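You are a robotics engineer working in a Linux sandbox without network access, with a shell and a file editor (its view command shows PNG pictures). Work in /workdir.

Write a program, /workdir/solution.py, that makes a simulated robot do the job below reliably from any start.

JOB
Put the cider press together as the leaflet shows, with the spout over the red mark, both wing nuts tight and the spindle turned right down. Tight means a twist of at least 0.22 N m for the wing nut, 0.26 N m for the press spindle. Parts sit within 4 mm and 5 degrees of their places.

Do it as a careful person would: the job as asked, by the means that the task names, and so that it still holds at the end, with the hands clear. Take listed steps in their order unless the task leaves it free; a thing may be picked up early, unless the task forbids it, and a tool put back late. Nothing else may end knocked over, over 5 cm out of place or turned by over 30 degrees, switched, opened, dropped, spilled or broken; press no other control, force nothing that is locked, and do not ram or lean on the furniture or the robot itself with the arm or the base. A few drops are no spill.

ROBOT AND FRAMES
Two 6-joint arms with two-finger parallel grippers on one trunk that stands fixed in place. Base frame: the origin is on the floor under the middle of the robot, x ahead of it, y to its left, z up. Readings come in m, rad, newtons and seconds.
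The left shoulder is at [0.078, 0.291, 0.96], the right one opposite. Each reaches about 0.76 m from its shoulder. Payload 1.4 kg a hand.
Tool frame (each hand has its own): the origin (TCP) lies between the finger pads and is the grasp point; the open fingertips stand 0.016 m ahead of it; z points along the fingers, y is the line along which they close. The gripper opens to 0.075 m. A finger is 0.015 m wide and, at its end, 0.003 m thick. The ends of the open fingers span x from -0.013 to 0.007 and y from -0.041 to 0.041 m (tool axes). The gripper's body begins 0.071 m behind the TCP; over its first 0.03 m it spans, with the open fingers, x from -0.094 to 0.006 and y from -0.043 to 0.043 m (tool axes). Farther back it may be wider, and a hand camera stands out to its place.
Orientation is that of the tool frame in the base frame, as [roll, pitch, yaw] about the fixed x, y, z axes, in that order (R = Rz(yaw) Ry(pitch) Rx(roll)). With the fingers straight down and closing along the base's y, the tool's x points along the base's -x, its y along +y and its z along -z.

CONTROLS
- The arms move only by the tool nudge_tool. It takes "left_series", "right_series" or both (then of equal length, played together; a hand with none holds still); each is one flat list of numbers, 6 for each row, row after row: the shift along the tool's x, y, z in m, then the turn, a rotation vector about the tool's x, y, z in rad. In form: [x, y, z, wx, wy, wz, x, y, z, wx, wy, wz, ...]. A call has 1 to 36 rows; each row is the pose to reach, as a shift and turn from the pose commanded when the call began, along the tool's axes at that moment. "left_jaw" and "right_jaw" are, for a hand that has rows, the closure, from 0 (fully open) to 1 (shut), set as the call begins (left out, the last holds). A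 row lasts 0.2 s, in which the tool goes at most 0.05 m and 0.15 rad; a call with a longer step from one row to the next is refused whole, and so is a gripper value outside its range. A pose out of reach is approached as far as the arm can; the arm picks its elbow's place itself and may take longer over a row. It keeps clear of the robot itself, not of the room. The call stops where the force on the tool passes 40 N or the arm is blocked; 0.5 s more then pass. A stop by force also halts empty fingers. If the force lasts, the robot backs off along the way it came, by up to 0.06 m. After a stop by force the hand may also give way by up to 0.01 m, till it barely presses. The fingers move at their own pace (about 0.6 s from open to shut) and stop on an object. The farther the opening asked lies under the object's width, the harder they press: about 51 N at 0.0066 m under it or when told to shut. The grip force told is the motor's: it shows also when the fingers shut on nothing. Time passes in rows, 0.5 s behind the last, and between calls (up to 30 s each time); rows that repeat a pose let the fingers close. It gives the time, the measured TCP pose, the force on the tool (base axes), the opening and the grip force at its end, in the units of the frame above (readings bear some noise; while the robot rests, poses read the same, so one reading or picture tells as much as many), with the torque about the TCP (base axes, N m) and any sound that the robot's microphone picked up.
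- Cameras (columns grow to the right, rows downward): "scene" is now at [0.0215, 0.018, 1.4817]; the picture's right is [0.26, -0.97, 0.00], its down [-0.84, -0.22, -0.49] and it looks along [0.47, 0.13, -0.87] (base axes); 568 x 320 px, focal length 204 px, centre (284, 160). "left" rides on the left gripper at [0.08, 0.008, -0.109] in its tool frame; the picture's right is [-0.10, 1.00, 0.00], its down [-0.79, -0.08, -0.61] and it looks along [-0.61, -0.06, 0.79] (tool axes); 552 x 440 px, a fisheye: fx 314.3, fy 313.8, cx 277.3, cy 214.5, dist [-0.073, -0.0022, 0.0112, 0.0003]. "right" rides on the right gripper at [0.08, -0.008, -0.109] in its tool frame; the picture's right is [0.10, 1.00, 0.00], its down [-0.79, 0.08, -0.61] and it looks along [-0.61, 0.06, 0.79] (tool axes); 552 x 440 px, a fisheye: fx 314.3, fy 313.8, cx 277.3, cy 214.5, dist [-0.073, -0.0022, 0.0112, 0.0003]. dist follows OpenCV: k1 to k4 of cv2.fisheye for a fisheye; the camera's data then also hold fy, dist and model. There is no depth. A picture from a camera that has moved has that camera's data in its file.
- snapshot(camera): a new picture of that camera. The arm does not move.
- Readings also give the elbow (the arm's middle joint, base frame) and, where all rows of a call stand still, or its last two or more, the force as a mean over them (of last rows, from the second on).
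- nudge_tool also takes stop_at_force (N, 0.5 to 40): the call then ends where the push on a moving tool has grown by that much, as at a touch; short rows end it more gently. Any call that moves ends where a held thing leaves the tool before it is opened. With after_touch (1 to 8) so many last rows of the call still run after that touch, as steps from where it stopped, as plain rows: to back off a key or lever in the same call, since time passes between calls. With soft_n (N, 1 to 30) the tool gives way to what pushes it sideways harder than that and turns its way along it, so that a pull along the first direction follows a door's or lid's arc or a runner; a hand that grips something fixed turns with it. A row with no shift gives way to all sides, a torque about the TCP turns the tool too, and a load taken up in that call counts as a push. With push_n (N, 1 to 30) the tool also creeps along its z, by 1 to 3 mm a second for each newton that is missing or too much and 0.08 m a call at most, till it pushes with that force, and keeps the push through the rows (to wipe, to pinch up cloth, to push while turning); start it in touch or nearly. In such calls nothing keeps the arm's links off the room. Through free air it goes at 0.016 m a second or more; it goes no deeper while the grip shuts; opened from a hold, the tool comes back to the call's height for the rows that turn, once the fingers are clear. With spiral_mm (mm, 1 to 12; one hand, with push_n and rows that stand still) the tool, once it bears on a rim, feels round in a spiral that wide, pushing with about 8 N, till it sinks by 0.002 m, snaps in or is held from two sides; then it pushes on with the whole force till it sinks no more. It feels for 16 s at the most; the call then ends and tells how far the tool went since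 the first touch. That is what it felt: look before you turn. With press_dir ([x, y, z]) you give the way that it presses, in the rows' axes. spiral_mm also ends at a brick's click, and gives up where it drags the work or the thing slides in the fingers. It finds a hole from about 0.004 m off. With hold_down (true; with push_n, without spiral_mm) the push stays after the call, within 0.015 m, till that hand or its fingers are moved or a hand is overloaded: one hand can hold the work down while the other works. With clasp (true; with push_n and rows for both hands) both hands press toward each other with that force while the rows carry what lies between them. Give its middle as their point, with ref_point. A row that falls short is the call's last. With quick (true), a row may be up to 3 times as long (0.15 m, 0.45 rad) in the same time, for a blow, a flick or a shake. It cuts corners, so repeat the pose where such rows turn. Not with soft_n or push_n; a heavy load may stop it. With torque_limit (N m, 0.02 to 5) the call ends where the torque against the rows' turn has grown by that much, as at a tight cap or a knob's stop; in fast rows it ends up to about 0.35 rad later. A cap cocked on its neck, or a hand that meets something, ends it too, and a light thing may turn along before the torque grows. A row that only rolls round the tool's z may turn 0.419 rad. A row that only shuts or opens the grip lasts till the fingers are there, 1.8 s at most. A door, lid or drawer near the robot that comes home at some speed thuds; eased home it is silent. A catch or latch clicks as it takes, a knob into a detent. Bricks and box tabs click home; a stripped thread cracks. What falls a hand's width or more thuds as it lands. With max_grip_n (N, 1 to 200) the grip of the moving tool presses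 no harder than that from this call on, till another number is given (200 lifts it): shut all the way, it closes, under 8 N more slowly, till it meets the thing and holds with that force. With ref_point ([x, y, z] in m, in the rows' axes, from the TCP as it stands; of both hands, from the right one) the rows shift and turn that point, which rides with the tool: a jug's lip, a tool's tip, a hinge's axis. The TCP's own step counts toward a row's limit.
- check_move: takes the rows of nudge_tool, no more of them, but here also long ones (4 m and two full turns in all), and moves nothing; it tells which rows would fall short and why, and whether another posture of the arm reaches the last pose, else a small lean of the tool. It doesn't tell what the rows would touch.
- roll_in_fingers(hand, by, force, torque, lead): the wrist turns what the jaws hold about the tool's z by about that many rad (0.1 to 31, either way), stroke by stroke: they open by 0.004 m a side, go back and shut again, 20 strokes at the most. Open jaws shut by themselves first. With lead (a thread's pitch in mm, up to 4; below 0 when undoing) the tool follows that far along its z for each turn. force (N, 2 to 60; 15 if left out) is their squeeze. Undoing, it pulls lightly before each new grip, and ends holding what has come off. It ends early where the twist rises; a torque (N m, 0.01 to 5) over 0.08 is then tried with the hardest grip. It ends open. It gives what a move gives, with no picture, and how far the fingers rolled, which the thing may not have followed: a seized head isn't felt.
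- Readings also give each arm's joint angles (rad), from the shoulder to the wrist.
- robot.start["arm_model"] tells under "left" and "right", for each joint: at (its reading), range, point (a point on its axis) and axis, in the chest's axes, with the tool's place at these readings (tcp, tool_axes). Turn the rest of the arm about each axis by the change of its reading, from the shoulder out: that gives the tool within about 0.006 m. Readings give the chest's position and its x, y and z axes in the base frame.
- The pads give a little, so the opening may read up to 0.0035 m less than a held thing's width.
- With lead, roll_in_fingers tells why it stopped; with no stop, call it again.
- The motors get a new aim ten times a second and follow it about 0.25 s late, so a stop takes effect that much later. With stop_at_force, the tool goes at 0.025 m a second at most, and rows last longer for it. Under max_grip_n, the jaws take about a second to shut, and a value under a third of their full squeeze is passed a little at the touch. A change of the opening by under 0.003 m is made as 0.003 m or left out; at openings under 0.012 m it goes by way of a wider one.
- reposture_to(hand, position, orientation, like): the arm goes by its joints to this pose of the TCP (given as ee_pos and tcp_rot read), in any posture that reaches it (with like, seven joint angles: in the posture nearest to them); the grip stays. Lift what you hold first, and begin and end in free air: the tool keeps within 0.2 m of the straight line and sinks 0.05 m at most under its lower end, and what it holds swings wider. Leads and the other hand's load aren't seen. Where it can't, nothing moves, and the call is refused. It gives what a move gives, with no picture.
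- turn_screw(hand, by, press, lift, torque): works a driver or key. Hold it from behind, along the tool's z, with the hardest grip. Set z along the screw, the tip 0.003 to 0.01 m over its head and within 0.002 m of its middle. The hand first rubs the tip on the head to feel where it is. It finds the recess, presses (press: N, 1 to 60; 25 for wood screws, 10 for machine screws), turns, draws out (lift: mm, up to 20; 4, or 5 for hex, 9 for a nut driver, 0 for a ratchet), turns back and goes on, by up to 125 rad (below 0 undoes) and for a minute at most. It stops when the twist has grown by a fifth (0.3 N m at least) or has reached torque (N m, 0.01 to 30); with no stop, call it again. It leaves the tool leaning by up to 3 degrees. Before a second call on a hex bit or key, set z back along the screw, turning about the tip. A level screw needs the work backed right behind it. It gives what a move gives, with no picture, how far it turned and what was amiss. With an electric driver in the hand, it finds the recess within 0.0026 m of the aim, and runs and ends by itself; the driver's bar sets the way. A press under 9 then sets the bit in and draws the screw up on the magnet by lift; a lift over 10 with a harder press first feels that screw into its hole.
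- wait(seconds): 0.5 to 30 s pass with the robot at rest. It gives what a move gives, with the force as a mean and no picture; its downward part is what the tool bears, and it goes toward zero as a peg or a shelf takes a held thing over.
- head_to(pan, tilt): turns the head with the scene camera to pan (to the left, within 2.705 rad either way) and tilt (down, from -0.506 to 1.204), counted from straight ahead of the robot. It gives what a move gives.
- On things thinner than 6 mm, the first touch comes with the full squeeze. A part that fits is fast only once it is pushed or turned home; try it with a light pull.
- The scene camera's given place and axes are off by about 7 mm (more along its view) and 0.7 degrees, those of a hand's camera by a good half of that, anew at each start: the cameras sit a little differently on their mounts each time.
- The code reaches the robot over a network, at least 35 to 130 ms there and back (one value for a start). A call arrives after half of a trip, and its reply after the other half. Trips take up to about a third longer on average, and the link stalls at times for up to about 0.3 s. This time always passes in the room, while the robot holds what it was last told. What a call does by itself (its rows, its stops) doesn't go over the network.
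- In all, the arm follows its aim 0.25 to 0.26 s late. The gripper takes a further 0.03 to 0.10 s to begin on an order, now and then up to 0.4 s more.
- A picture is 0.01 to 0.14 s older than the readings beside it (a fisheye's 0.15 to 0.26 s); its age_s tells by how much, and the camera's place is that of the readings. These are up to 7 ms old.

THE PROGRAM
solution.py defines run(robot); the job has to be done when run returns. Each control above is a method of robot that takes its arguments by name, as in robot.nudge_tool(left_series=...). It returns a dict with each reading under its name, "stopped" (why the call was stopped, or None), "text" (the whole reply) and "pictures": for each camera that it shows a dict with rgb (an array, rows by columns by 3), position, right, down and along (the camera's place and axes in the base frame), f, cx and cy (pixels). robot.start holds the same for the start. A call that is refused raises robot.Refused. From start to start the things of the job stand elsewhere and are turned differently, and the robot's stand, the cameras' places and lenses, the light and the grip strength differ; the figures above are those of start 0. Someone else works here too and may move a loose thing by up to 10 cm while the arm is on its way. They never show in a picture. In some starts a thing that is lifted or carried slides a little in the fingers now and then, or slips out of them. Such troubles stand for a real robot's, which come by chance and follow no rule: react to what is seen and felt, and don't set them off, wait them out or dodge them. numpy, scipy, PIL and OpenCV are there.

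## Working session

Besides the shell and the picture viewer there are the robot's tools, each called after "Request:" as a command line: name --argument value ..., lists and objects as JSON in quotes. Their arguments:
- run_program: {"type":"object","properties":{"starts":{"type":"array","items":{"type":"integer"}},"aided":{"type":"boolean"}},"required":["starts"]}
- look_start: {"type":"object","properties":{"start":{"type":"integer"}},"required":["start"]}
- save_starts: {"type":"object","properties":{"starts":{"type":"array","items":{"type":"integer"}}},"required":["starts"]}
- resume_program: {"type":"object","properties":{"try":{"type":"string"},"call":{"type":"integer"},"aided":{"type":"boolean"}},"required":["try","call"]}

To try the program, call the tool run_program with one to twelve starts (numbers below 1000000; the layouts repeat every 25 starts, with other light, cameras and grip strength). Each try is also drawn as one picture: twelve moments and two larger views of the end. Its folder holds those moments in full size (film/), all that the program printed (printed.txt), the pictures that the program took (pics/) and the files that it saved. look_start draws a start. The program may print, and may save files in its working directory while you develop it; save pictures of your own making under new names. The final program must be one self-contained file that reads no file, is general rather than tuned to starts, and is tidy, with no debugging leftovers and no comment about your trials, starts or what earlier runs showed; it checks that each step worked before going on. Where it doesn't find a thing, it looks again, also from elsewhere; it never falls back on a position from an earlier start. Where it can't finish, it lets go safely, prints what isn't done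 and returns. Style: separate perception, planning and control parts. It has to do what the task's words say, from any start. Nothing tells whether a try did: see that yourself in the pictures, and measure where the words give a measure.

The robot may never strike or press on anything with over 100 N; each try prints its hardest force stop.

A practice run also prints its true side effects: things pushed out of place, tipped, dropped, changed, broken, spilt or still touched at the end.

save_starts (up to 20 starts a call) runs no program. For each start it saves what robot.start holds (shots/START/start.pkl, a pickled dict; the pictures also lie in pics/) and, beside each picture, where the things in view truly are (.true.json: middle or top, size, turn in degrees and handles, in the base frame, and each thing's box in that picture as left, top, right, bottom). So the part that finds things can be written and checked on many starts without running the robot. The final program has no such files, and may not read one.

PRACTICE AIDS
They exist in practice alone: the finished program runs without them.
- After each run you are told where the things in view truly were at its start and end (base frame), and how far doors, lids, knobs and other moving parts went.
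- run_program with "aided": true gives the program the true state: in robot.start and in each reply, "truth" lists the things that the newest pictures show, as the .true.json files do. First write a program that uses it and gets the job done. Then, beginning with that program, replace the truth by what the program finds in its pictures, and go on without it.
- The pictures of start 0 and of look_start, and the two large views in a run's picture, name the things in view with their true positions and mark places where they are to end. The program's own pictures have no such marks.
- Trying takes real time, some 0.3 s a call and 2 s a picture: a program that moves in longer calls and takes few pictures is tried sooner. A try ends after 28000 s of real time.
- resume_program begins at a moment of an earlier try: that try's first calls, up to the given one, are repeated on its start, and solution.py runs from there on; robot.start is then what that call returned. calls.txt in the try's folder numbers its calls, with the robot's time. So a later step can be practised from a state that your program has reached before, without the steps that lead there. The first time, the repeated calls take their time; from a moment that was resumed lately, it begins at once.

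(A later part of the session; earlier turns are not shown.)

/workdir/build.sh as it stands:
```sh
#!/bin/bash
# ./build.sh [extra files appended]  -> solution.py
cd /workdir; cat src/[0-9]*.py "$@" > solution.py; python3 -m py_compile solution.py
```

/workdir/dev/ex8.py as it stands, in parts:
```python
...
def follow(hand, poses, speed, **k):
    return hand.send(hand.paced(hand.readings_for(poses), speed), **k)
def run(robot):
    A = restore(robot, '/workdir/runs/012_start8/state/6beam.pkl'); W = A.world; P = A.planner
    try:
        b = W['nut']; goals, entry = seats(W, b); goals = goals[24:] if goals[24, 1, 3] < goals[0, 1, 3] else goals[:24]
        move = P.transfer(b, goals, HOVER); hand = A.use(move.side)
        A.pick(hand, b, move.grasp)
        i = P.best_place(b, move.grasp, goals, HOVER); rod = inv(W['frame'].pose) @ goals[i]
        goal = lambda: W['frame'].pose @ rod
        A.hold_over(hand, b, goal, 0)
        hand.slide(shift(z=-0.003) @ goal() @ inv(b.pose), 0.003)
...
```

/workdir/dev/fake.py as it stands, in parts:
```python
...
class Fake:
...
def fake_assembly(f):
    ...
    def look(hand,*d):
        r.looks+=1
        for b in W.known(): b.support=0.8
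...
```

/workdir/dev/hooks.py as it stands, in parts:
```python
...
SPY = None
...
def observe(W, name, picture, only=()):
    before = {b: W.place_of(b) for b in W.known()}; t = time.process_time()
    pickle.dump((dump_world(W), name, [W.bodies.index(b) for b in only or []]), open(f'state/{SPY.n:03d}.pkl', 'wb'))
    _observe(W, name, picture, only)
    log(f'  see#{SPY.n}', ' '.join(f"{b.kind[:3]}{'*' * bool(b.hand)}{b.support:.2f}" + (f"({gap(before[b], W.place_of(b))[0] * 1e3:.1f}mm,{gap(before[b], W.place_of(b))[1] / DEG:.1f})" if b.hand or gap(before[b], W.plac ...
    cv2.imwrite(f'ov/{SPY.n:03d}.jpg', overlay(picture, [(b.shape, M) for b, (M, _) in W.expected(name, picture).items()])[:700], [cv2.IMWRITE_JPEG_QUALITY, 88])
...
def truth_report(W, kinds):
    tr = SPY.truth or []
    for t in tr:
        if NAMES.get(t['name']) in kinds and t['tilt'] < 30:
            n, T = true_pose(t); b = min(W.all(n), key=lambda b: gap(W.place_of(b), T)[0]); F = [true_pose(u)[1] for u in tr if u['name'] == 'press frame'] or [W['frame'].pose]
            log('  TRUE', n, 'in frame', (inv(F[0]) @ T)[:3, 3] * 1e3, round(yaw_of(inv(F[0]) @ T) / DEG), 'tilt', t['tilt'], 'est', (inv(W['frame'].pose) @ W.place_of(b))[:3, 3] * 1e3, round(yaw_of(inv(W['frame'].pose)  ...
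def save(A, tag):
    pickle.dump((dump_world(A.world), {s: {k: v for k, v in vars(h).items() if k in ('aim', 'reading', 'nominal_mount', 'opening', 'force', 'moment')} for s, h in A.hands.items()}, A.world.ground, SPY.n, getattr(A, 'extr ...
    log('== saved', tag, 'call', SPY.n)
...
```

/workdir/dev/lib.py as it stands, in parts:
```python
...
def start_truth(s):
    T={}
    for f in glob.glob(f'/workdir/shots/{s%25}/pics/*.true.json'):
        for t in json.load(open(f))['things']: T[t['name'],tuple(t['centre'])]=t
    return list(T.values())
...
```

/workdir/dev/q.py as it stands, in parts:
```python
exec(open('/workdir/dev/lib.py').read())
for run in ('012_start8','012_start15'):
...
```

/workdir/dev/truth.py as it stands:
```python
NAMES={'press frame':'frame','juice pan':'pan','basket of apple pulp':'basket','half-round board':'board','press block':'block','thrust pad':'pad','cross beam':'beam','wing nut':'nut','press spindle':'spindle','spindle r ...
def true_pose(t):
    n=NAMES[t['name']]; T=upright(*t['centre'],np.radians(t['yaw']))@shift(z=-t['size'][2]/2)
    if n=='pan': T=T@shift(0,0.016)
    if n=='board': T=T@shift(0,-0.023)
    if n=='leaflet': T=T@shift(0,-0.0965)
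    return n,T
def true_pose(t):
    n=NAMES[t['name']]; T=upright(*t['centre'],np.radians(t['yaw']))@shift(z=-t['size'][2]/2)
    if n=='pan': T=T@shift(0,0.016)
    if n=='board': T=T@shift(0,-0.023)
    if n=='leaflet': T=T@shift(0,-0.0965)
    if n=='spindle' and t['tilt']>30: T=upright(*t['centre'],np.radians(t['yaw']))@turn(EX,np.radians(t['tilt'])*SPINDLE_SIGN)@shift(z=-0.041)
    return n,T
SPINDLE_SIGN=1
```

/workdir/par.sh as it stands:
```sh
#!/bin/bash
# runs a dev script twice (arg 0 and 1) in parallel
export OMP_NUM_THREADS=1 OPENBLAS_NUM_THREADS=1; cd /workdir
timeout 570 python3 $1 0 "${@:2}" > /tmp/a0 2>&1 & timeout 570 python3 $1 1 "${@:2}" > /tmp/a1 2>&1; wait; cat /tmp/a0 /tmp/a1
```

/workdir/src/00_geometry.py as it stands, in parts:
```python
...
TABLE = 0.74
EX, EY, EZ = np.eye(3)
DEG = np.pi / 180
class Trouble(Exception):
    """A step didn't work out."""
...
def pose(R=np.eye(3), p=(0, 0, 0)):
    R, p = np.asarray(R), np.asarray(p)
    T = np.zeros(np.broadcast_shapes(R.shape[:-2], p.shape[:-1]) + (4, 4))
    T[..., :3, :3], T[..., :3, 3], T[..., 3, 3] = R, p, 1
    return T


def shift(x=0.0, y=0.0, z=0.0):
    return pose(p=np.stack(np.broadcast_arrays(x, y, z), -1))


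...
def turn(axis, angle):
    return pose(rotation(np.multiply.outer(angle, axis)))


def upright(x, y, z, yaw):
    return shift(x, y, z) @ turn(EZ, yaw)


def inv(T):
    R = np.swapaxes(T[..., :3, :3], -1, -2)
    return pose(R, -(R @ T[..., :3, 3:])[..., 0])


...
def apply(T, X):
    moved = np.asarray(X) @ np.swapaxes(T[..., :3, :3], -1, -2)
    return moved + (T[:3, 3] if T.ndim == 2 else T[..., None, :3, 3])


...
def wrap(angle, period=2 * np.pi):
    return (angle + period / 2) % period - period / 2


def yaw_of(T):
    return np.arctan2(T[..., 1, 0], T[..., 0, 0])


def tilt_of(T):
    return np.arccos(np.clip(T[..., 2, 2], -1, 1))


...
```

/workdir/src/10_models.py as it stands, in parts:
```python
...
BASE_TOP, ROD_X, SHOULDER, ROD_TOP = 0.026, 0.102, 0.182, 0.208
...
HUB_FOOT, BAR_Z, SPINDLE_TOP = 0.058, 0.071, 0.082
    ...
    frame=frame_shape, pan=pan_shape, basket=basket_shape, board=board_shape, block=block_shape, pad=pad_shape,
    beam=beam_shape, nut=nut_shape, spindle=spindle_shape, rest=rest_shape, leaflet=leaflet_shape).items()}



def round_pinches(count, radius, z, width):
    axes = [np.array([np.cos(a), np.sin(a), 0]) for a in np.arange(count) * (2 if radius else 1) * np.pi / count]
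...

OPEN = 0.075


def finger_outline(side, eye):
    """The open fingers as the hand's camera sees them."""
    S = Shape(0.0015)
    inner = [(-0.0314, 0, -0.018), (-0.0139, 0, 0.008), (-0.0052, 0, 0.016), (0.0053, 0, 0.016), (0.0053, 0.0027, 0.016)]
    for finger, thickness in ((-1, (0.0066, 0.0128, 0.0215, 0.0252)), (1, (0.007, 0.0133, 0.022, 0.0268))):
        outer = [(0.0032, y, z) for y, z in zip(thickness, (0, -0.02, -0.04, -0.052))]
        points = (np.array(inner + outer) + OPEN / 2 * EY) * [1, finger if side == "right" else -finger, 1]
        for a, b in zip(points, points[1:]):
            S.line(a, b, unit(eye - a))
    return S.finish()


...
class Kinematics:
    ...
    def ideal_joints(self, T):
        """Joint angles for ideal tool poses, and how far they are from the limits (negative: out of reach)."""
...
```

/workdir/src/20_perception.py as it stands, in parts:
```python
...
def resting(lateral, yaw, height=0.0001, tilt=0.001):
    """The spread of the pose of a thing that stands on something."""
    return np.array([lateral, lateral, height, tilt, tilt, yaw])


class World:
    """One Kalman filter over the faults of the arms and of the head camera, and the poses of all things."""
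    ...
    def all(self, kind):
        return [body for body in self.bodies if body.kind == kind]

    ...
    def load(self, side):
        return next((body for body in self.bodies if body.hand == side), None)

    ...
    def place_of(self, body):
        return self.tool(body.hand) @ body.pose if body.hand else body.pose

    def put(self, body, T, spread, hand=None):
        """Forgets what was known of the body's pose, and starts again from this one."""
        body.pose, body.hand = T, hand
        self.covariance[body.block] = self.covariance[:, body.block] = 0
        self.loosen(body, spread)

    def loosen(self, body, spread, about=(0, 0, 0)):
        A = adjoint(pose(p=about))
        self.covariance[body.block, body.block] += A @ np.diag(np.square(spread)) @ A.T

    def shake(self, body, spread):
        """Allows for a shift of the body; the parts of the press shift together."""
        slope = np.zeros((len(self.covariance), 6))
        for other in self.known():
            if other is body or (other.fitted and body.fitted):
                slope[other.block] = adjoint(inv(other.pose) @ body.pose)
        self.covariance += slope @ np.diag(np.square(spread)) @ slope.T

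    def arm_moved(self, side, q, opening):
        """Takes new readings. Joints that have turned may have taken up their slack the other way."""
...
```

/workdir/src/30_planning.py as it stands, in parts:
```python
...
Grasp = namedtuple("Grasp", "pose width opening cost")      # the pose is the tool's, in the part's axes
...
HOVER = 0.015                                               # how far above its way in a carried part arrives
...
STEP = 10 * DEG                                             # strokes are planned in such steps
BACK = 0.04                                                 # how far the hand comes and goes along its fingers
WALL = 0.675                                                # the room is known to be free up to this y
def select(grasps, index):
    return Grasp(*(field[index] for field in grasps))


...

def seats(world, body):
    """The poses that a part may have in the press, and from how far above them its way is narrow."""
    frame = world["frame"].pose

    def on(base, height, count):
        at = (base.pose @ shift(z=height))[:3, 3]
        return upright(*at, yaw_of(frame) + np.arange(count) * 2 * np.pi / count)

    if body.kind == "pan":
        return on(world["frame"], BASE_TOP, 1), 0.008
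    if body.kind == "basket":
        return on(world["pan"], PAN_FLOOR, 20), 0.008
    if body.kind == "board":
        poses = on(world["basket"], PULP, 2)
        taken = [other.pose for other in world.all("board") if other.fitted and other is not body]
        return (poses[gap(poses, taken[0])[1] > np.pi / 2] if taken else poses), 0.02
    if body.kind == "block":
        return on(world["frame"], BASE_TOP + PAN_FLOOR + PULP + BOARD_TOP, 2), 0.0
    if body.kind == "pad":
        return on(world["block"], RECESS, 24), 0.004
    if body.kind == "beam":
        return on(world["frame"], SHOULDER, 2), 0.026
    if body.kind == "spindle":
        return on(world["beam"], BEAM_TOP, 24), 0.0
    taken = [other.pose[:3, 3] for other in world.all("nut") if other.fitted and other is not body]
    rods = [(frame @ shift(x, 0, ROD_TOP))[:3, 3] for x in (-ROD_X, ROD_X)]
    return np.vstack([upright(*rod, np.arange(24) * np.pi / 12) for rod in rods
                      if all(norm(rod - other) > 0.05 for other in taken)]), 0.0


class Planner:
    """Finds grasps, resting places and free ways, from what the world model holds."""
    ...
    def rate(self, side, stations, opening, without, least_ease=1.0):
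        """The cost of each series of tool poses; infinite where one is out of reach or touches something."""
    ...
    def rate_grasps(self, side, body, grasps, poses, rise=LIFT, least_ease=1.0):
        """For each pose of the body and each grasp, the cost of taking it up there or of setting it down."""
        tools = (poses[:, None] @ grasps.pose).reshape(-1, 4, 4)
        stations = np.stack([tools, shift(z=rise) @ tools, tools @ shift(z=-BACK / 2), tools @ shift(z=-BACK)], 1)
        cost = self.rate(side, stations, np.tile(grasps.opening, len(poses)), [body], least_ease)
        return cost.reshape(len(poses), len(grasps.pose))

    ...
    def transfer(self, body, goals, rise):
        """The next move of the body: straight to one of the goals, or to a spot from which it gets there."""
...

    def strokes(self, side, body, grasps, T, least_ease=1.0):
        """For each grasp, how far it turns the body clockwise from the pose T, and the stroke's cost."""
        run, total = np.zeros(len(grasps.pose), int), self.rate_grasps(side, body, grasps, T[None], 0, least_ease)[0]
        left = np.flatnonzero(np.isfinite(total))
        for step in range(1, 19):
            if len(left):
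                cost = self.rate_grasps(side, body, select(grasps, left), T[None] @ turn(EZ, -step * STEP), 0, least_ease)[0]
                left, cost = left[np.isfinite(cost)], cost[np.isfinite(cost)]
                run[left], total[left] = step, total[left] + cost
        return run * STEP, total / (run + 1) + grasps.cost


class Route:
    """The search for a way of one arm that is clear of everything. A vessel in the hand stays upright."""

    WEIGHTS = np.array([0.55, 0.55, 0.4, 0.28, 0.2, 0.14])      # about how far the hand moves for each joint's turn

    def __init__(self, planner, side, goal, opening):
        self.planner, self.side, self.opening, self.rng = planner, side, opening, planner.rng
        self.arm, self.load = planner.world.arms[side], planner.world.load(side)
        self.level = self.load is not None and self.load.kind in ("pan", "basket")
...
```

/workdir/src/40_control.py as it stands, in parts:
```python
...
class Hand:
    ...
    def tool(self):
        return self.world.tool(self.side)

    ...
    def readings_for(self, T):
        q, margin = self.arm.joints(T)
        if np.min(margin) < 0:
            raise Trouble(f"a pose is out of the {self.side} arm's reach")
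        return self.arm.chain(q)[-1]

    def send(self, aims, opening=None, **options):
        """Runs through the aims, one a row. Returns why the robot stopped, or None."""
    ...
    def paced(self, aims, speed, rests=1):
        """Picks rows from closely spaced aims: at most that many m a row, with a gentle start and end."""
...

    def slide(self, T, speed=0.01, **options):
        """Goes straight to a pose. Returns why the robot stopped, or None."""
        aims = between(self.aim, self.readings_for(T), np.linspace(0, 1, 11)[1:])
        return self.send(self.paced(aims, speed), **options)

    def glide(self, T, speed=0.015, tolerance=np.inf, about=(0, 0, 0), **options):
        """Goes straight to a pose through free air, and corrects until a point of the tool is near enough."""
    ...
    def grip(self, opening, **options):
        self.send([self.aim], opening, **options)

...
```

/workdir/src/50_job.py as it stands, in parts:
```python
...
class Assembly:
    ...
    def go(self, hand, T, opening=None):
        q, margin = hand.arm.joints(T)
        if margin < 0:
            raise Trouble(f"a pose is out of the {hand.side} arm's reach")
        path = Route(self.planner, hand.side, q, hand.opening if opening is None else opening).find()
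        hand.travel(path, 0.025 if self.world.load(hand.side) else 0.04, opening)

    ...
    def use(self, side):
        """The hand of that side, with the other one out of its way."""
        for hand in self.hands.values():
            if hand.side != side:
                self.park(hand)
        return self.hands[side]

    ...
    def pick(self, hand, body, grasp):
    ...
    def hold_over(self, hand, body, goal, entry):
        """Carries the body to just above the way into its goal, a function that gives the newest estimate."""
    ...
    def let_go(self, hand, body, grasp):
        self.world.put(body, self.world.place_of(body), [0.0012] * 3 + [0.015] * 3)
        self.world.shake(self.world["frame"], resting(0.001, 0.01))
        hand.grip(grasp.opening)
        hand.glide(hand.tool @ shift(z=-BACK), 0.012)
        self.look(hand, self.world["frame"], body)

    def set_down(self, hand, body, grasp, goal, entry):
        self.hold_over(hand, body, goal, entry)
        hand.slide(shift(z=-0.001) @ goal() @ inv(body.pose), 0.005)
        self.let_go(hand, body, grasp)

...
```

```bash
cd /workdir; sed -n '/^#214/,$p' runs/015_start8/log.txt | cut -c1-200 | grep -v "^  File\|^    \|see#" | grep "stroke\|turned\|torque\|end\|Trouble"
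```

```text
#218 443s l n33 [-1.8  2.5  3.7] [ -12.4   -0.9 -149.5] {'torque_limit': 0.15} F [-3  0  1] M [-0.06, 0.0, 0.11] w 38.9   
  turned 209.2 of 210 limit 0.15
stroke 1 total 209 (array([102.1,  -0.4, 207.7]), -140, np.float64(0.3)) [([0.358, 0.101, 0.957], 121.0, 0)] [([0.374, 0.202, 0.844], -99.0, 0)]
#224 461s l n29 [-1.6  3.1  4.4] [ -14.7   -1.1 -178.5] {'torque_limit': 0.15} F [ 4 -4  5] M [-0.16, 0.04, 0.03] w 38.9   
  turned 180.0 of 181 limit 0.15
stroke 2 total 389 (array([102.1,  -0.3, 207.6]), 39, np.float64(0.4)) [([0.358, 0.101, 0.956], -59.0, 0)] [([0.374, 0.202, 0.844], -99.0, 0)]
#230 481s l n29 [-2.4  3.2  2.1] [ -15.   -2. -179.] {'torque_limit': 0.15} F [ 5 -5  4] M [-0.05, 0.07, 0.06] w 38.9   
  turned 179.9 of 181 limit 0.15
stroke 3 total 569 (array([102.1,  -0.3, 207. ]), -140, np.float64(0.5)) [([0.358, 0.101, 0.955], 121.0, 0)] [([0.374, 0.202, 0.844], -99.0, 0)]
#236 500s l n29 [-0.4  3.   2.9] [ -14.8   -1.9 -178.7] {'torque_limit': 0.15} F [ 5 -3  2] M [-0.17, -0.05, 0.1] w 38.9   
  turned 179.8 of 181 limit 0.15
stroke 4 total 749 (array([102.1,  -0.4, 206.4]), 40, np.float64(0.6)) [([0.358, 0.101, 0.955], -58.0, 0)] [([0.374, 0.202, 0.844], -99.0, 0)]
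#242 519s l n29 [-2.4  3.2  2.6] [ -14.9   -1.6 -177.9] {'torque_limit': 0.15} F [ 4 -3  2] M [-0.13, -0.08, 0.05] w 38.9   
  turned 180.8 of 182 limit 0.15
stroke 5 total 930 (array([102.1,  -0.5, 205.8]), -140, np.float64(0.7)) [([0.358, 0.101, 0.954], 121.0, 0)] [([0.374, 0.202, 0.844], -99.0, 0)]
#248 539s l n29 [-2.5  3.4  3. ] [ -14.5   -2.1 -178.7] {'torque_limit': 0.15} F [ 5 -4  1] M [0.03, 0.05, 0.11] w 38.9   
  turned 179.7 of 181 limit 0.15
stroke 6 total 1110 (array([102.2,  -0.6, 205.4]), 41, np.float64(0.7)) [([0.358, 0.101, 0.954], -58.0, 0)] [([0.374, 0.202, 0.844], -99.0, 0)]
#254 559s l n29 [-1.1  3.2  2.9] [ -14.9   -1.8 -177.8] {'torque_limit': 0.15} F [-3  1  0] M [0.08, 0.14, 0.06] w 38.9   
  turned 181.2 of 182 limit 0.15
stroke 7 total 1291 (array([102.2,  -0.5, 205.1]), -140, np.float64(0.7)) [([0.358, 0.101, 0.953], 121.0, 0)] [([0.374, 0.202, 0.844], -99.0, 0)]
#262 580s l n29 [-0.9  4.1  3.4] [ -14.8   -1.7 -178.7] {'torque_limit': 0.15} F [0 0 1] M [-0.41, -0.2, 0.12] w 38.9   
  turned 179.6 of 181 limit 0.15
stroke 8 total 1470 (array([102.2,  -0.6, 204.4]), 41, np.float64(0.8)) [([0.358, 0.101, 0.952], -58.0, 0)] [([0.374, 0.202, 0.844], -99.0, 0)]
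#269 599s l n29 [-1.2  3.7  2.7] [ -14.9   -1.6 -177.7] {'torque_limit': 0.15} F [ 2 -2  3] M [-0.32, -0.19, 0.08] w 38.9   
  turned 181.2 of 182 limit 0.15
stroke 9 total 1652 (array([102.2,  -0.7, 203.9]), -140, np.float64(0.9)) [([0.358, 0.101, 0.952], 121.0, 0)] [([0.374, 0.202, 0.844], -99.0, 0)]
#275 619s l n29 [-1.7  3.   3.5] [ -15.2   -2.1 -178.8] {'torque_limit': 0.15} F [1 0 0] M [0.05, 0.05, 0.07] w 38.9   
  turned 179.8 of 181 limit 0.15
stroke 10 total 1831 (array([102.2,  -0.7, 203.4]), 40, np.float64(0.9)) [([0.358, 0.101, 0.951], -58.0, 0)] [([0.374, 0.202, 0.844], -99.0, 0)]
#281 638s l n29 [-2.7  3.6  3.6] [ -14.6   -1.4 -178.1] {'torque_limit': 0.15} F [ 5 -4  2] M [-0.28, -0.03, 0.1] w 38.9   
  turned 180.5 of 182 limit 0.15
stroke 11 total 2012 (array([102.3,  -0.8, 202.9]), -140, np.float64(1.0)) [([0.358, 0.101, 0.95], 122.0, 0)] [([0.374, 0.202, 0.844], -99.0, 0)]
#287 654s l n29 [-2.3  3.1  3.1] [ -14.8   -2.2 -178.6] {'torque_limit': 0.15} F [1 1 0] M [0.07, 0.37, -0.15] w 39.2 stopped in row 21 (left hand): the torque grew by the amount  ['stopped in row 21 
  turned 130.7 of 181 limit 0.15
stroke 12 total 2142 (array([102.7,  -0.5, 201.3]), 90, np.float64(1.0)) [([0.358, 0.101, 0.95], -8.0, 0)] [([0.374, 0.202, 0.844], -99.0, 0)]
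#293 668s l n36 [ 0.4 -0.1 -1.8] [ 3.4  0.1 40.4] {'torque_limit': 0.25} F [-1  0  0] M [-0.02, -0.04, 0.0] w 38.9 stopped in row 6 (left hand): the torque grew by the amount   ['stopped in row 6 (lef
  turned 2.8 of 231 limit 0.25
stroke 13 total 2145 (array([102.8,  -0.3, 201.4]), 88, np.float64(1.0)) [([0.358, 0.101, 0.95], -10.0, 0)] [([0.374, 0.202, 0.844], -99.0, 0)]
#299 677s l n36 [ 0.4  0.1 -0.5] [ 3.5  0.3 40.4] {'torque_limit': 0.35} F [ 3 -1  1] M [-0.03, 0.16, -0.07] w 38.9 stopped in row 8 (left hand): the torque grew by the amount   ['stopped in row 8 (le
  turned 5.1 of 229 limit 0.35
stroke 14 total 2150 (array([102.9,  -0.2, 201.1]), 83, np.float64(1.0)) [([0.358, 0.101, 0.95], -15.0, 0)] [([0.374, 0.202, 0.844], -99.0, 0)]
#305 686s l n36 [ 0.5  0.2 -0.6] [ 3.5  0.2 40.4] {'torque_limit': 0.45} F [ 4 -1  2] M [-0.1, -0.12, -0.05] w 38.9 stopped in row 9 (left hand): the torque grew by the amount   ['stopped in row 9 (le
  turned 5.4 of 224 limit 0.44999999999999996
stroke 15 total 2156 (array([102.8,  -0.2, 201.6]), 80, np.float64(0.9)) [([0.358, 0.101, 0.95], -18.0, 0)] [([0.374, 0.202, 0.844], -99.0, 0)]
#311 697s l n36 [ 0.3  0.5 -0.7] [ 3.5  0.1 40.4] {'torque_limit': 0.55} F [ 2 -1  2] M [0.12, 0.21, 0.03] w 38.9 stopped in row 12 (left hand): the torque grew by the amount  ['stopped in row 12 (lef
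  turned 7.2 of 222 limit 0.5499999999999999
stroke 16 total 2163 (array([102.8,  -0.2, 201.3]), 77, np.float64(0.9)) [([0.358, 0.101, 0.95], -21.0, 0)] [([0.374, 0.202, 0.844], -99.0, 0)]
#317 710s l n36 [ 0.   0.3 -0.6] [ 3.9  0.2 40.4] {'torque_limit': 0.65} F [-1  1  0] M [0.14, 0.12, 0.05] w 26.6 stopped in row 21 (left hand): the held thing left the tool;  ['stopped in row 21 (lef
  turned 21.4 of 219 limit 0.6499999999999999
stroke 17 total 2184 (array([102.8,  -0.3, 201.4]), 79, np.float64(0.9)) [([0.358, 0.101, 0.95], -19.0, 0)] [([0.374, 0.202, 0.844], -99.0, 0)]
#323 724s l n36 [ 0.4  1.2 -0.3] [ 3.3  0.2 40.5] {'torque_limit': 0.75} F [-1  2  1] M [0.02, 0.08, 0.05] w 27.0 stopped in row 23 (left hand): the held thing left the tool;  ['stopped in row 23 (lef
  turned 24.0 of 220 limit 0.7499999999999999
end (array([102.8,  -0.3, 201.4]), 55, np.float64(0.9)) [([0.358, 0.101, 0.95], -16.0, 0)] [([0.374, 0.202, 0.844], -99.0, 0)]
```

```bash
cd /workdir; grep "^#287\|^#311\|^#317" runs/015_start8/log.txt | cut -c90-700; grep -c . runs/015_start8/log.txt; grep "\['" runs/015_start8/log.txt | grep -v "stopped in row" | cut -c1-300 | head; sed -n '/^#286/,/^#295/p' runs/015_start8/log.txt | cut -c1-170; ls runs/015_start8
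```

```text
M [0.07, 0.37, -0.15] w 39.2 stopped in row 21 (left hand): the torque grew by the amount  ['stopped in row 21 (left hand): the torque grew by the amount asked; the commanded pose is now the measured one']
0.12, 0.21, 0.03] w 38.9 stopped in row 12 (left hand): the torque grew by the amount  ['stopped in row 12 (left hand): the torque grew by the amount asked; the commanded pose is now the measured one']
0.14, 0.12, 0.05] w 26.6 stopped in row 21 (left hand): the held thing left the tool;  ['stopped in row 21 (left hand): the held thing left the tool; the commanded pose is now the measured one']
171
#286 648s l n1 [0. 0. 0.] [0. 0. 0.] {'max_grip_n': 40, 'jaw': 1.0} F [ 6 -2  1] M [-0.17, -0.09, -0.04] w 39.2   
#287 654s l n29 [-2.3  3.1  3.1] [ -14.8   -2.2 -178.6] {'torque_limit': 0.15} F [1 1 0] M [0.07, 0.37, -0.15] w 39.2 stopped in row 21 (left hand): the torque grew by th
  turned 130.7 of 181 limit 0.15
#288 655s l n1 [0. 0. 0.] [0. 0. 0.] {'jaw': 0.25} F [-2  1 -2] M [0.01, 0.01, -0.07] w 56.2   
#289 662s l n29 [-3.4  1.5 -1.7] [ -14.3   -1.1 -179. ]  F [ 4 -3  3] M [-0.02, 0.01, -0.06] w 56.2   
  see#290 fra0.55 lea0.96 pan0.49 bas0.48 bea0.73 res0.81 boa0.59 boa0.63 blo0.69 spi0.50 nut0.56(1.6mm,0.4) 0.6s
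stroke 12 total 2142 (array([102.7,  -0.5, 201.3]), 90, np.float64(1.0)) [([0.358, 0.101, 0.95], -8.0, 0)] [([0.374, 0.202, 0.844], -99.0, 0)]
#291 664s l n2 [0.9 0.6 2.4] [-0.1  0.   0. ]  F [ 6 -2  2] M [-0.02, 0.01, -0.02] w 56.2   
#292 665s l n1 [0. 0. 0.] [0. 0. 0.] {'max_grip_n': 40, 'jaw': 1.0} F [1 0 1] M [0.01, 0.18, 0.0] w 38.9   
#293 668s l n36 [ 0.4 -0.1 -1.8] [ 3.4  0.1 40.4] {'torque_limit': 0.25} F [-1  0  0] M [-0.02, -0.04, 0.0] w 38.9 stopped in row 6 (left hand): the torque grew by the am
  turned 2.8 of 231 limit 0.25
#294 669s l n1 [0. 0. 0.] [0. 0. 0.] {'jaw': 0.25} F [ 0  0 -1] M [-0.03, -0.02, -0.02] w 55.9   
#295 670s l n2 [ 0.3 -0.3  0.1] [0.3 0.2 0.4]  F [-2  1  0] M [0.01, -0.01, 0.01] w 55.9   
calls.txt
film
film.png
log.txt
ov
pics
printed.txt
solution.py
state
```

```bash
cd /workdir && cat > dev/p4.py <<'EOF'
exec(open('/workdir/dev/lib.py').read())
def hold(phi, lean, z, depth=0.012):
    return turn(EZ, phi) @ shift(z=z) @ turn(EY, np.pi + lean) @ shift(0.0005, 0, -depth)
def swing(P, body, zs, opening):
    axis = upright(*body.pose[:3, 3], 0); phis = np.arange(72) * 5 * DEG; best = []
    for side in ('left', 'right'):
        for lean in np.r_[-60:-10:5, -10:10:2.5, 10:61:5] * DEG:
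            ok = np.isfinite(P.rate(side, np.stack([axis @ hold(phis, lean, z) for z in zs], 1), opening, [body]))
            run = np.array([np.argmin(np.r_[np.roll(ok, -i), False]) for i in range(72)])
            best.append((run.max() - abs(lean), side, lean, (run.max() - 1) * 5))
    b = max(best); return f'{b[1][0]}{b[2]/DEG:4.0f}:{b[3]:3d}'
for k in range(int(sys.argv[1]),25,2):
    W=World(); P=Planner(W)
    for t in start_truth(k):
        if t['name'] in ('press frame','leaflet'): n,T=true_pose(t); W.put(W[n],T,resting(.001,.01))
    if W['frame'].pose is None: print(k,'no frame'); continue
    for s,a in W.arms.items():
        T=shift(0.22,0.5*a.sign,1.06)@turn(EZ,0.9*a.sign)@turn(EY,np.pi-0.2); W.arm_moved(s,a.ideal_joints(T)[0],OPEN); a.faults[16]=-0.018*0
    F=W['frame'].pose; W.put(W['beam'],F@shift(z=SHOULDER),resting(.001,.01)); out=[]
    for b,x in zip(W.all('nut'),(-ROD_X,ROD_X)):
        W.put(b,F@shift(x,0,ROD_TOP),resting(.001,.01)); out.append(swing(P,b,(0.018,0.002),0.056))
    b=W['spindle']; W.put(b,F@shift(z=0.2),resting(.001,.01)); out.append(swing(P,b,(0.09,0.045),0.046))
    print(k,F[:2,3],round(yaw_of(F)/DEG),*out)
EOF
./par.sh dev/p4.py
```

```text
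0 [0.294 0.11 ] 180 l  -2:230 l  10:260 l -25:140
2 [0.491 0.094] -89 l -35:155 r -60:140 l -50:130
4 [0.407 0.243] -93 l   0:235 l  -2:230 l -35:140
6 [0.391 0.208] 84 l  -2:235 l   2:240 l -30:140
8 [0.374 0.202] -99 l   0:240 l   0:235 l -35:140
10 [0.455 0.195] -90 l  -5:230 l -35:155 l -45:140
12 [0.455 0.145] -90 l  -5:235 l -35:145 l -45:135
14 [0.327 0.153] 4 l   5:255 l  -5:230 l -25:140
16 [0.455 0.198] -88 l  -2:230 l -35:155 l -50:140
18 [0.467 0.029] -90 l -25:155 r -45:150 l -55:130
20 [0.355 0.245] -90 l   5:245 l   2:240 l -25:140
22 [0.46 0.16] -91 l  -5:230 l -35:145 l -55:140
24 [0.339 0.25 ] -87 l   7:250 l   2:240 l -25:140
1 [0.4   0.233] -88 l   0:240 l  -2:235 l -35:140
3 [0.404 0.216] 85 l  -2:235 l   0:235 l -35:140
5 [0.4   0.097] -4 l   5:245 l -30:130 l -45:140
7 [0.399 0.202] -90 l   0:240 l  -5:230 l -35:140
9 [0.386 0.227] -86 l   0:240 l  -2:235 l -35:140
11 [0.49  0.092] -93 l -30:150 r -55:140 l -50:130
13 [0.307 0.105] 3 l  10:255 l  -5:230 l -30:140
15 [0.465 0.189] -92 l  -5:185 l -25:145 l -50:140
17 [0.47  0.136] -91 l -15:165 r -60:140 l -50:135
19 [0.398 0.204] 5 l   5:250 l -30:150 l -35:140
21 [0.461 0.074] -91 l -20:160 r -50:145 l -60:135
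23 [0.463 0.13 ] -93 l -15:165 l -35:140 l -45:135
```

```bash
cd /workdir && python3 - <<'EOF'
import re
p='src/10_models.py'; s=open(p).read()
s=s.replace('''OPEN = 0.075

''','''# How a screw is turned. Twists are pinches across its axis: the fingers' yaw, the height of their lowest corner,
# how far above that they bear, and the width. The crank is where shut fingers push it round: radius, height, bearing.
Thread = namedtuple("Thread", "pitch travel top twists crank")
THREADS = dict(
    nut=Thread(0.00125, 0.007, 0.02, [(np.pi / 2, 0.009, 0.0065, 0.04)]
               + [(yaw, 0.0035, 0.0045, 0.018) for yaw in np.arange(-2, 3) * 0.17], (0.0155, 0.012, 0.004)),
    spindle=Thread(0.004, 0.027, SPINDLE_TOP, [(yaw, 0.071, 0.006, 0.026) for yaw in np.arange(-3, 4) * 0.17],
                   (0.03, 0.068, 0.006)))

OPEN = 0.075
PAD_CORNERS = np.array([(-0.0314, 0, -0.018), (-0.0139, 0, 0.008), (-0.0052, 0, 0.016), (0.0053, 0, 0.016), (0.0053, 0, -0.018)])

''')
s=s.replace('''    inner = [(-0.0314, 0, -0.018), (-0.0139, 0, 0.008), (-0.0052, 0, 0.016), (0.0053, 0, 0.016), (0.0053, 0.0027, 0.016)]
''','''    inner = list(PAD_CORNERS[:4]) + [(0.0053, 0.0027, 0.016)]
''')
s=s.replace("leaflet=leaflet_shape).items()}\n\n\n\n","leaflet=leaflet_shape).items()}\n\n\n")
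open(p,'w').write(s)

p='src/30_planning.py'; s=open(p).read()
s=s.replace('''def seats(world, body):''','''def fingertips(lean, low, bearing):
    """The tool leaning about y, with the pads' lowest corner at that height and the part that bears on the z axis."""
    T = turn(EY, np.pi + lean)
    rim = apply(T, np.linspace(PAD_CORNERS[:-1], PAD_CORNERS[1:], 60).reshape(-1, 3))
    chord = rim[rim[:, 2] < rim[:, 2].min() + bearing, 0]
    return shift(-(chord.min() + chord.max()) / 2, 0, low - rim[:, 2].min()) @ T


@functools.cache
def twists_of(kind):
    """All grasps by which a screw can be turned."""
    return Grasp(*map(np.array, zip(*[
        (turn(EZ, yaw + flip) @ fingertips(lean, low, bearing), width, width + 0.016, abs(wrap(yaw, np.pi / 2)) - 20 * width)
        for yaw, low, bearing, width in THREADS[kind].twists for flip in (0, np.pi) for lean in LEANS])))


def plumb(T):
    return upright(*T[:3, 3], yaw_of(T))


def screwed(kind, angle):
    """The motion of a screw that is turned clockwise by that angle, in its own axes."""
    return shift(z=-THREADS[kind].pitch * np.asarray(angle) / (2 * np.pi)) @ turn(EZ, -angle)


def crank_circle(body, tool, angles):
    """The poses of shut fingers that go round a screw; tool is their pose on its axis, with the table's axes."""
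    centres = apply(plumb(body.pose) @ screwed(body.kind, angles), [THREADS[body.kind].crank[0] * EX])[:, 0]
    return pose(p=centres) @ tool[..., None, :, :]


def seats(world, body):''')
s=s.replace('''BACK = 0.04 ''','''LEANS = np.r_[-65:-10:5, -10:10:2.5, 10:36:5] * DEG          # how the hand may lean at a screw
CLEAR = 0.02                                                # how far the fingers rise to get clear of a screw
BACK = 0.04 ''')
a=s.index("\n    def strokes("); b=s.index("class Route:")
s=s[:a]+'''    # ---- screws

    def runs(self, side, body, grasps, poses, most, least_ease=1.0):
        """For each grasp of a screw at its pose, how far the hand turns it clockwise, and that stroke's cost."""
        steps, total = np.full(len(grasps.pose), -1), np.zeros(len(grasps.pose))
        left = np.arange(len(steps))
        for step in range(int(most / STEP) + 1):
            tools = (poses @ screwed(body.kind, step * STEP) @ grasps.pose)[left]
            cost = self.rate(side, np.stack([tools, shift(z=CLEAR) @ tools], 1), grasps.opening[left], [body], least_ease)
            left, cost = left[np.isfinite(cost)], cost[np.isfinite(cost)]
            steps[left], total[left] = step, total[left] + cost
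        return steps * STEP, total / np.maximum(steps + 1, 1) + grasps.cost

    def stroke(self, body, most, busy):
        """The best hand, grasp and angle for turning a screw on; the hand that is already busy there is preferred."""
        grasps, found = twists_of(body.kind), []
        for side in self.world.arms:
            runs, costs = self.runs(side, body, grasps, plumb(body.pose), most)
            merit = np.where(runs > 0, 2 * np.log(np.maximum(runs, STEP)) - costs + (side == busy), -np.inf)
            found.append((merit.max(), side, select(grasps, merit.argmax()), runs[merit.argmax()]))
        if max(found)[0] == -np.inf:
            raise Trouble(f"no hand can turn the {body.kind}")
        return max(found)[1:]

    def crank(self, body, angle, busy):
        """The best hand for pushing a screw round with shut fingers, and their pose as crank_circle takes it."""
        tips = np.array([fingertips(lean, *THREADS[body.kind].crank[1:]) for lean in LEANS])
        tools = (turn(EZ, np.arange(12) * np.pi / 6)[:, None] @ tips).reshape(-1, 4, 4)
        lap = np.arange(6) * np.pi / 3
        stations = np.concatenate([shift(z=CLEAR) @ crank_circle(body, tools, lap), crank_circle(body, tools, angle - lap)], 1)
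        costs = {side: self.rate(side, stations, 0.0, [body]) + 0.3 * (side != busy) for side in self.world.arms}
        side = min(costs, key=lambda side: costs[side].min())
        return (side, tools[costs[side].argmin()]) if np.isfinite(costs[side].min()) else (None, None)


'''+s[b:]
open(p,'w').write(s)

p='src/40_control.py'; s=open(p).read()
s=s.replace('''    def slide(self, T''','''    def follow(self, poses, speed, **options):
        """Goes through closely spaced poses. Returns why the robot stopped, or None."""
        return self.send(self.paced(self.readings_for(poses), speed), **options)

    def slide(self, T''')
open(p,'w').write(s)
EOF
cat > dev/ex9.py <<'EOF'

def rel(A, b):
    T = inv(A.world['frame'].pose) @ A.world.place_of(b); return (T[:3, 3] * 1e3).round(1), round(yaw_of(T) / DEG), round(tilt_of(T) / DEG, 1)
def true_of(kind):
    return [(t['centre'], t['yaw'], t['tilt']) for t in SPY.truth or [] if NAMES.get(t['name']) == kind and (t['centre'][2] > 0.9 or kind == 'frame')]
def twist(A, hand, body, angle, speed, limit, push=0.0):
    W = A.world; before = hand.tool; axis = plumb(W.place_of(body)); a = np.linspace(0, angle, 25)[1:]
    stopped = hand.follow(shift(z=-push) @ axis @ screwed(body.kind, a) @ inv(axis) @ before, speed, torque_limit=limit)
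    done = angle / 2 + wrap(-yaw_of(hand.tool @ inv(before)) - angle / 2)
    log('  twisted', round(done / DEG), 'of', round(angle / DEG), limit)
    return done, stopped
def stroke(A, body, most, speed, limit, push=0.0):
    W = A.world; t = time.process_time()
    side, grasp, run = A.planner.stroke(body, most, A.busy); log('stroke', side, 'lean', round(180 - tilt_of(grasp.pose) / DEG), grasp.width, round(run / DEG), f'{time.process_time() - t:.1f}s')
    hand = A.use(side); A.busy = side
    A.go(hand, shift(z=CLEAR) @ plumb(body.pose) @ grasp.pose, grasp.opening)
    A.look(hand, W['frame']); log('  seen', rel(A, body), true_of(body.kind), true_of('frame'))
    hand.glide(plumb(body.pose) @ grasp.pose, 0.008, 0.001)
    hand.grip(0)
    done, stopped = twist(A, hand, body, run - 0.03, speed, limit, push)
    body.pose = body.pose @ screwed(body.kind, done); W.loosen(body, [0.0003, 0.0003, 0.0005, 0.003, 0.003, 0.08]); W.shake(W['frame'], resting(0.001, 0.01))
    hand.grip(grasp.opening); hand.glide(shift(z=CLEAR) @ hand.tool)
    return done, stopped
def crank(A, body, angle):
    W = A.world; side, tool = A.planner.crank(body, angle, A.busy); log('crank', side, round(180 - tilt_of(tool) / DEG), round(angle / DEG))
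    hand = A.use(side); A.busy = side
    angles = np.arange(-np.pi / 2, angle - 0.4, 0.1)
    A.go(hand, shift(z=CLEAR) @ crank_circle(body, tool, angles)[0], 0.03)
    A.look(hand, W['frame']); hand.grip(0.0)
    circle = crank_circle(body, tool, angles)
    hand.glide(circle[0], 0.008, 0.001)
    hand.follow(np.concatenate([circle, circle[-2:-6:-1]]), THREADS[body.kind].crank[0] * 0.35)
    hand.glide(shift(z=CLEAR) @ hand.tool); hand.grip(0.05)
    body.pose = body.pose @ screwed(body.kind, angle); W.loosen(body, [0.0003, 0.0003, 0.002, 0.003, 0.003, 0.3]); W.shake(W['frame'], resting(0.001, 0.01))
    A.look(hand, W['frame']); log('  cranked', rel(A, body), true_of(body.kind), true_of('frame'))
def start(A, b):
    W = A.world; P = A.planner
    for _ in range(3):
        goals, entry = seats(W, b); t = time.process_time()
        move = P.transfer(b, goals, HOVER); hand = A.use(move.side); A.busy = move.side; log('move', b.kind, move.side, move.final, move.grasp.width, f'{time.process_time() - t:.1f}s')
        A.pick(hand, b, move.grasp)
        if move.final: break
        A.set_down(hand, b, move.grasp, lambda: move.goal, 0.0)
    held = Grasp(*(np.array([f] * len(goals)) for f in move.grasp._replace(pose=inv(b.pose))))
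    ok = np.isfinite(P.rate_grasps(hand.side, b, select(held, [0]), goals, HOVER, 0.2)[:, 0])
    runs, costs = P.runs(hand.side, b, held, goals, np.pi, 0.5); runs = np.where(ok, runs, -1); log(runs / DEG); i = int(np.argmax(runs))
    rod = inv(W['frame'].pose) @ goals[i]
    goal = lambda: W['frame'].pose @ rod
    A.hold_over(hand, b, goal, 0); log('over', rel(A, b))
    for z in (0.001, -0.002, -0.004):
        hand.slide(shift(z=z) @ goal() @ inv(b.pose), 0.003); log('down', z, rel(A, b))
    done = twist(A, hand, b, runs[i] - 0.05, 0.025, 0.2, 0.002)[0] if runs[i] > 0.2 else 0
    A.let_go(hand, b, move.grasp); log('let go', rel(A, b), true_of(b.kind)); b.fitted = True
    return done
def run(robot):
    A = restore(robot, '/workdir/runs/012_start8/state/6beam.pkl'); W = A.world; P = A.planner
    for b in W.all('nut') + [W['spindle']]:
        try:
            total = start(A, b); save(A, f'started{W.bodies.index(b)}')
            while total < 2.5: total += stroke(A, b, np.pi, 0.03, 0.2, 0.001)[0]
            if b.kind == 'nut':
                crank(A, b, 2 * np.pi * 5.2 - total)
            else:
                z0 = b.pose[2, 3]; crank(A, b, 2 * np.pi * 3); pitch = (z0 - b.pose[2, 3]) / 3; log('pitch', pitch * 1e3)
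                THREADS['spindle'] = THREADS['spindle']._replace(pitch=max(pitch, 0.0015))
                for _ in range(2):
                    left = b.pose[2, 3] - TABLE - 0.175
                    if left > 0.002: crank(A, b, 2 * np.pi * min(left / THREADS['spindle'].pitch, 4))
            for _ in range(12):
                if stroke(A, b, np.pi, 0.03, 0.17)[1]: break
            for limit in (0.38,) if b.kind == 'nut' else (0.25, 0.35, 0.45, 0.55):
                for _ in range(4):
                    if stroke(A, b, 0.8, 0.008, limit)[1]: break
            A.look(A.hands[A.busy], W['frame']); log('end', rel(A, b), true_of(b.kind), true_of('frame')); save(A, f'done{W.bodies.index(b)}')
        except Exception:
            log(traceback.format_exc()); print(traceback.format_exc()[-200:]); break
EOF
cat > dev/t2.py <<'EOF'
exec(open('/workdir/dev/fake.py').read())
import traceback
exec(open('/workdir/dev/ex9.py').read())
A=fake_assembly('/workdir/runs/012_start8/truth.pkl'); W=A.world
w=pickle.load(open('/workdir/runs/012_start8/state/6beam.pkl','rb'))[0]
for b,v in zip(W.bodies,w['bodies']): vars(b).update(v)
restore=lambda *a:A; save=lambda *a:0; true_of=lambda *a:''
def log(*a):
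    if not str(a[0]).startswith(('  ','down')): print(*[x for x in a if not isinstance(x,np.ndarray)])
n=[0]; _tw=twist
def twist(*a):
    n[0]+=1; return _tw(*a)[0], n[0]%2
run(None); print(A.robot.t)
EOF
time python3 dev/t2.py 2>&1 | cut -c1-150 | tail -50
```

```text
move nut right True 0.04 0.4s

over (array([102.,  -0., 212.]), 99, np.float64(0.1))
let go (array([102. ,   0. , 201.8]), 32, np.float64(0.1)) 
stroke left lean 8 0.04 170 0.4s
crank left 15 1637
stroke left lean 2 0.04 170 0.2s
stroke left lean 20 0.04 40 0.1s
stroke left lean 20 0.04 40 0.1s
end (array([102. ,   0. , 194.6]), 142, np.float64(0.1))  
move nut left True 0.04 0.1s

over (array([-102.,   -0.,  212.]), 84, np.float64(0.1))
let go (array([-102. ,    0. ,  201.5]), -73, np.float64(0.1)) 
crank left 15 1715
stroke left lean 5 0.04 120 0.1s
stroke left lean 20 0.04 40 0.1s
stroke left lean 20 0.04 40 0.1s
end (array([-102. ,    0. ,  194.8]), 177, np.float64(0.1))  
move spindle left True 0.014 1.8s

over (array([ -0.7,  -0.4, 204.9]), 120, np.float64(0.1))
let go (array([ -0.6,  -0.4, 196.9]), 120, np.float64(0.1)) 
stroke left lean 35 0.026 110 0.2s
stroke right lean 60 0.026 90 0.1s
crank left 20 1080
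pitch 4.0000000000000036
crank left 20 688
stroke left lean 20 0.026 130 0.3s
stroke left lean 20 0.026 150 0.2s
stroke left lean 20 0.026 40 0.1s
stroke left lean 20 0.026 40 0.1s
stroke left lean 20 0.026 40 0.1s
stroke left lean 20 0.026 40 0.1s
stroke left lean 20 0.026 40 0.1s
stroke left lean 20 0.026 40 0.1s
stroke left lean 20 0.026 40 0.1s
stroke left lean 20 0.026 40 0.1s
end (array([ -0.6,  -0.3, 168.5]), 92, np.float64(0.1))  
435.00000000000045
real	0m19.358s
user	0m20.518s
sys	0m0.245s
```

```bash
cd /workdir && ./build.sh dev/hooks.py dev/ex9.py
```

```text
(no output)
```

Request:
resume_program --try "012_start8" --call 193 --aided true

```text
start 8: the program ran to its end; ended at 575 s after 77 calls; force stops 1, the hardest at 50 N; side effects: cider nut0 is still touched; picture: runs/016_start8/film.png
truly, at the start (base frame, m): press frame middle [0.374, 0.202, 0.844], turned -99.0 degrees; juice pan middle [0.322, 0.472, 0.752], turned 105.0 degrees; basket of apple pulp middle [0.548, 0.482, 0.785], turned 59.0 degrees; half-round board middle [0.262, -0.13, 0.756], turned -50.0 degrees; half-round board middle [0.559, -0.231, 0.756], turned -105.0 degrees; press block middle [0.391, -0.094, 0.751], turned 112.0 degrees; thrust pad middle [0.479, -0.129, 0.751], turned 23.0 degrees; cross beam middle [0.433, 0.023, 0.749], turned -2.0 degrees; wing nut middle [0.357, -0.27, 0.75], turned -152.0 degrees; wing nut middle [0.488, -0.2, 0.75], turned -121.0 degrees; press spindle middle [0.608, 0.009, 0.751], turned -113.0 degrees; spindle rest middle [0.558, 0.115, 0.757], turned -90.0 degrees
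truly, at the end (base frame, m): press frame middle [0.374, 0.202, 0.844], turned -99.0 degrees; juice pan middle [0.358, 0.203, 0.778], turned -99.0 degrees; basket of apple pulp middle [0.374, 0.202, 0.815], turned -27.0 degrees; half-round board middle [0.398, 0.198, 0.858], turned -99.0 degrees; half-round board middle [0.35, 0.205, 0.858], turned 80.0 degrees; press block middle [0.374, 0.202, 0.885], turned -97.0 degrees; thrust pad middle [0.372, 0.202, 0.904], turned 66.0 degrees; cross beam middle [0.373, 0.202, 0.931], turned -99.0 degrees; wing nut middle [0.358, 0.101, 0.954], turned 79.0 degrees; wing nut middle [0.488, -0.2, 0.75], turned -121.0 degrees; press spindle middle [0.608, 0.009, 0.751], turned -113.0 degrees; spindle rest middle [0.558, 0.115, 0.757], turned -90.0 degrees
>.Trouble: the left hand met something: stopped in row 3 (left hand): the force on the tool passed its limit at 50 N (the readings are from after the stop); the commanded pose is now the measured one
```

```bash
cd /workdir; grep -v "^#\|see#\|^  File\|^    \|^down" runs/016_start8/log.txt | sed 's/np.float64//g; s/array//g' | cut -c1-170
```

```text
move nut right True 0.04 0.3s
[-57.3 -57.3 -57.3 -57.3 -57.3 -57.3 -57.3 -57.3 -57.3 -57.3 -57.3 -57.3 -57.3 -57.3 -57.3 -57.3 -57.3 -57.3 -57.3 -57.3 -57.3 -57.3 -57.3 -57.3  80.  -57.3 -57.3 -57.3 -
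 -57.3 -57.3 -57.3 -57.3 -57.3 -57.3 -57.3 -57.3 -57.3 -57.3  10.   20.   40.   50.   70. ]
over (([101.5,   0.2, 211.4]), 99, (0.6))
  twisted 77 of 77 0.2
let go (([102.1,   0.5, 207.6]), 22, (0.3)) [([0.358, 0.101, 0.957], -76.0, 0)]
== saved started11 call 215
stroke right lean 45 0.018 120 0.3s
  seen (([102.3,   0.1, 207.9]), 22, (0.3)) [([0.358, 0.101, 0.957], -76.0, 0)] [([0.374, 0.201, 0.844], -99.0, 0)]
  twisted 118 of 118 0.2
crank right 30 1677
  cranked (([102.2,   0.1, 201.6]), 28, (0.2)) [([0.358, 0.101, 0.956], 29.0, 0)] [([0.374, 0.201, 0.844], -99.0, 0)]
stroke right lean 35 0.018 120 0.3s
  seen (([102.1,   0.2, 201.6]), 28, (0.3)) [([0.358, 0.101, 0.956], 29.0, 0)] [([0.374, 0.201, 0.844], -99.0, 0)]
  twisted 119 of 118 0.17
stroke left lean 5 0.04 180 0.3s
  seen (([102.1,   0.2, 201.2]), -91, (0.2)) [([0.358, 0.101, 0.956], -106.0, 0)] [([0.374, 0.202, 0.844], -99.0, 0)]
  twisted 177 of 178 0.17
stroke left lean 5 0.04 180 0.3s
  seen (([102.1,   0.2, 200.6]), 92, (0.3)) [([0.358, 0.101, 0.955], 76.0, 0)] [([0.374, 0.202, 0.844], -99.0, 0)]
  twisted 177 of 178 0.17
stroke left lean 2 0.04 180 0.3s
  seen (([102.1,   0.2, 199.9]), -85, (0.3)) [([0.358, 0.101, 0.955], -103.0, 0)] [([0.374, 0.202, 0.844], -99.0, 0)]
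  twisted 177 of 178 0.17
stroke left lean 5 0.018 150 0.3s
  seen (([102.1,   0.2, 199.3]), 98, (0.2)) [([0.358, 0.101, 0.954], 79.0, 0)] [([0.374, 0.202, 0.844], -99.0, 0)]
Traceback (most recent call last):
<run_path>.Trouble: the left hand met something: stopped in row 3 (left hand): the force on the tool passed its limit at 50 N (the readings are from after the stop); the 
```

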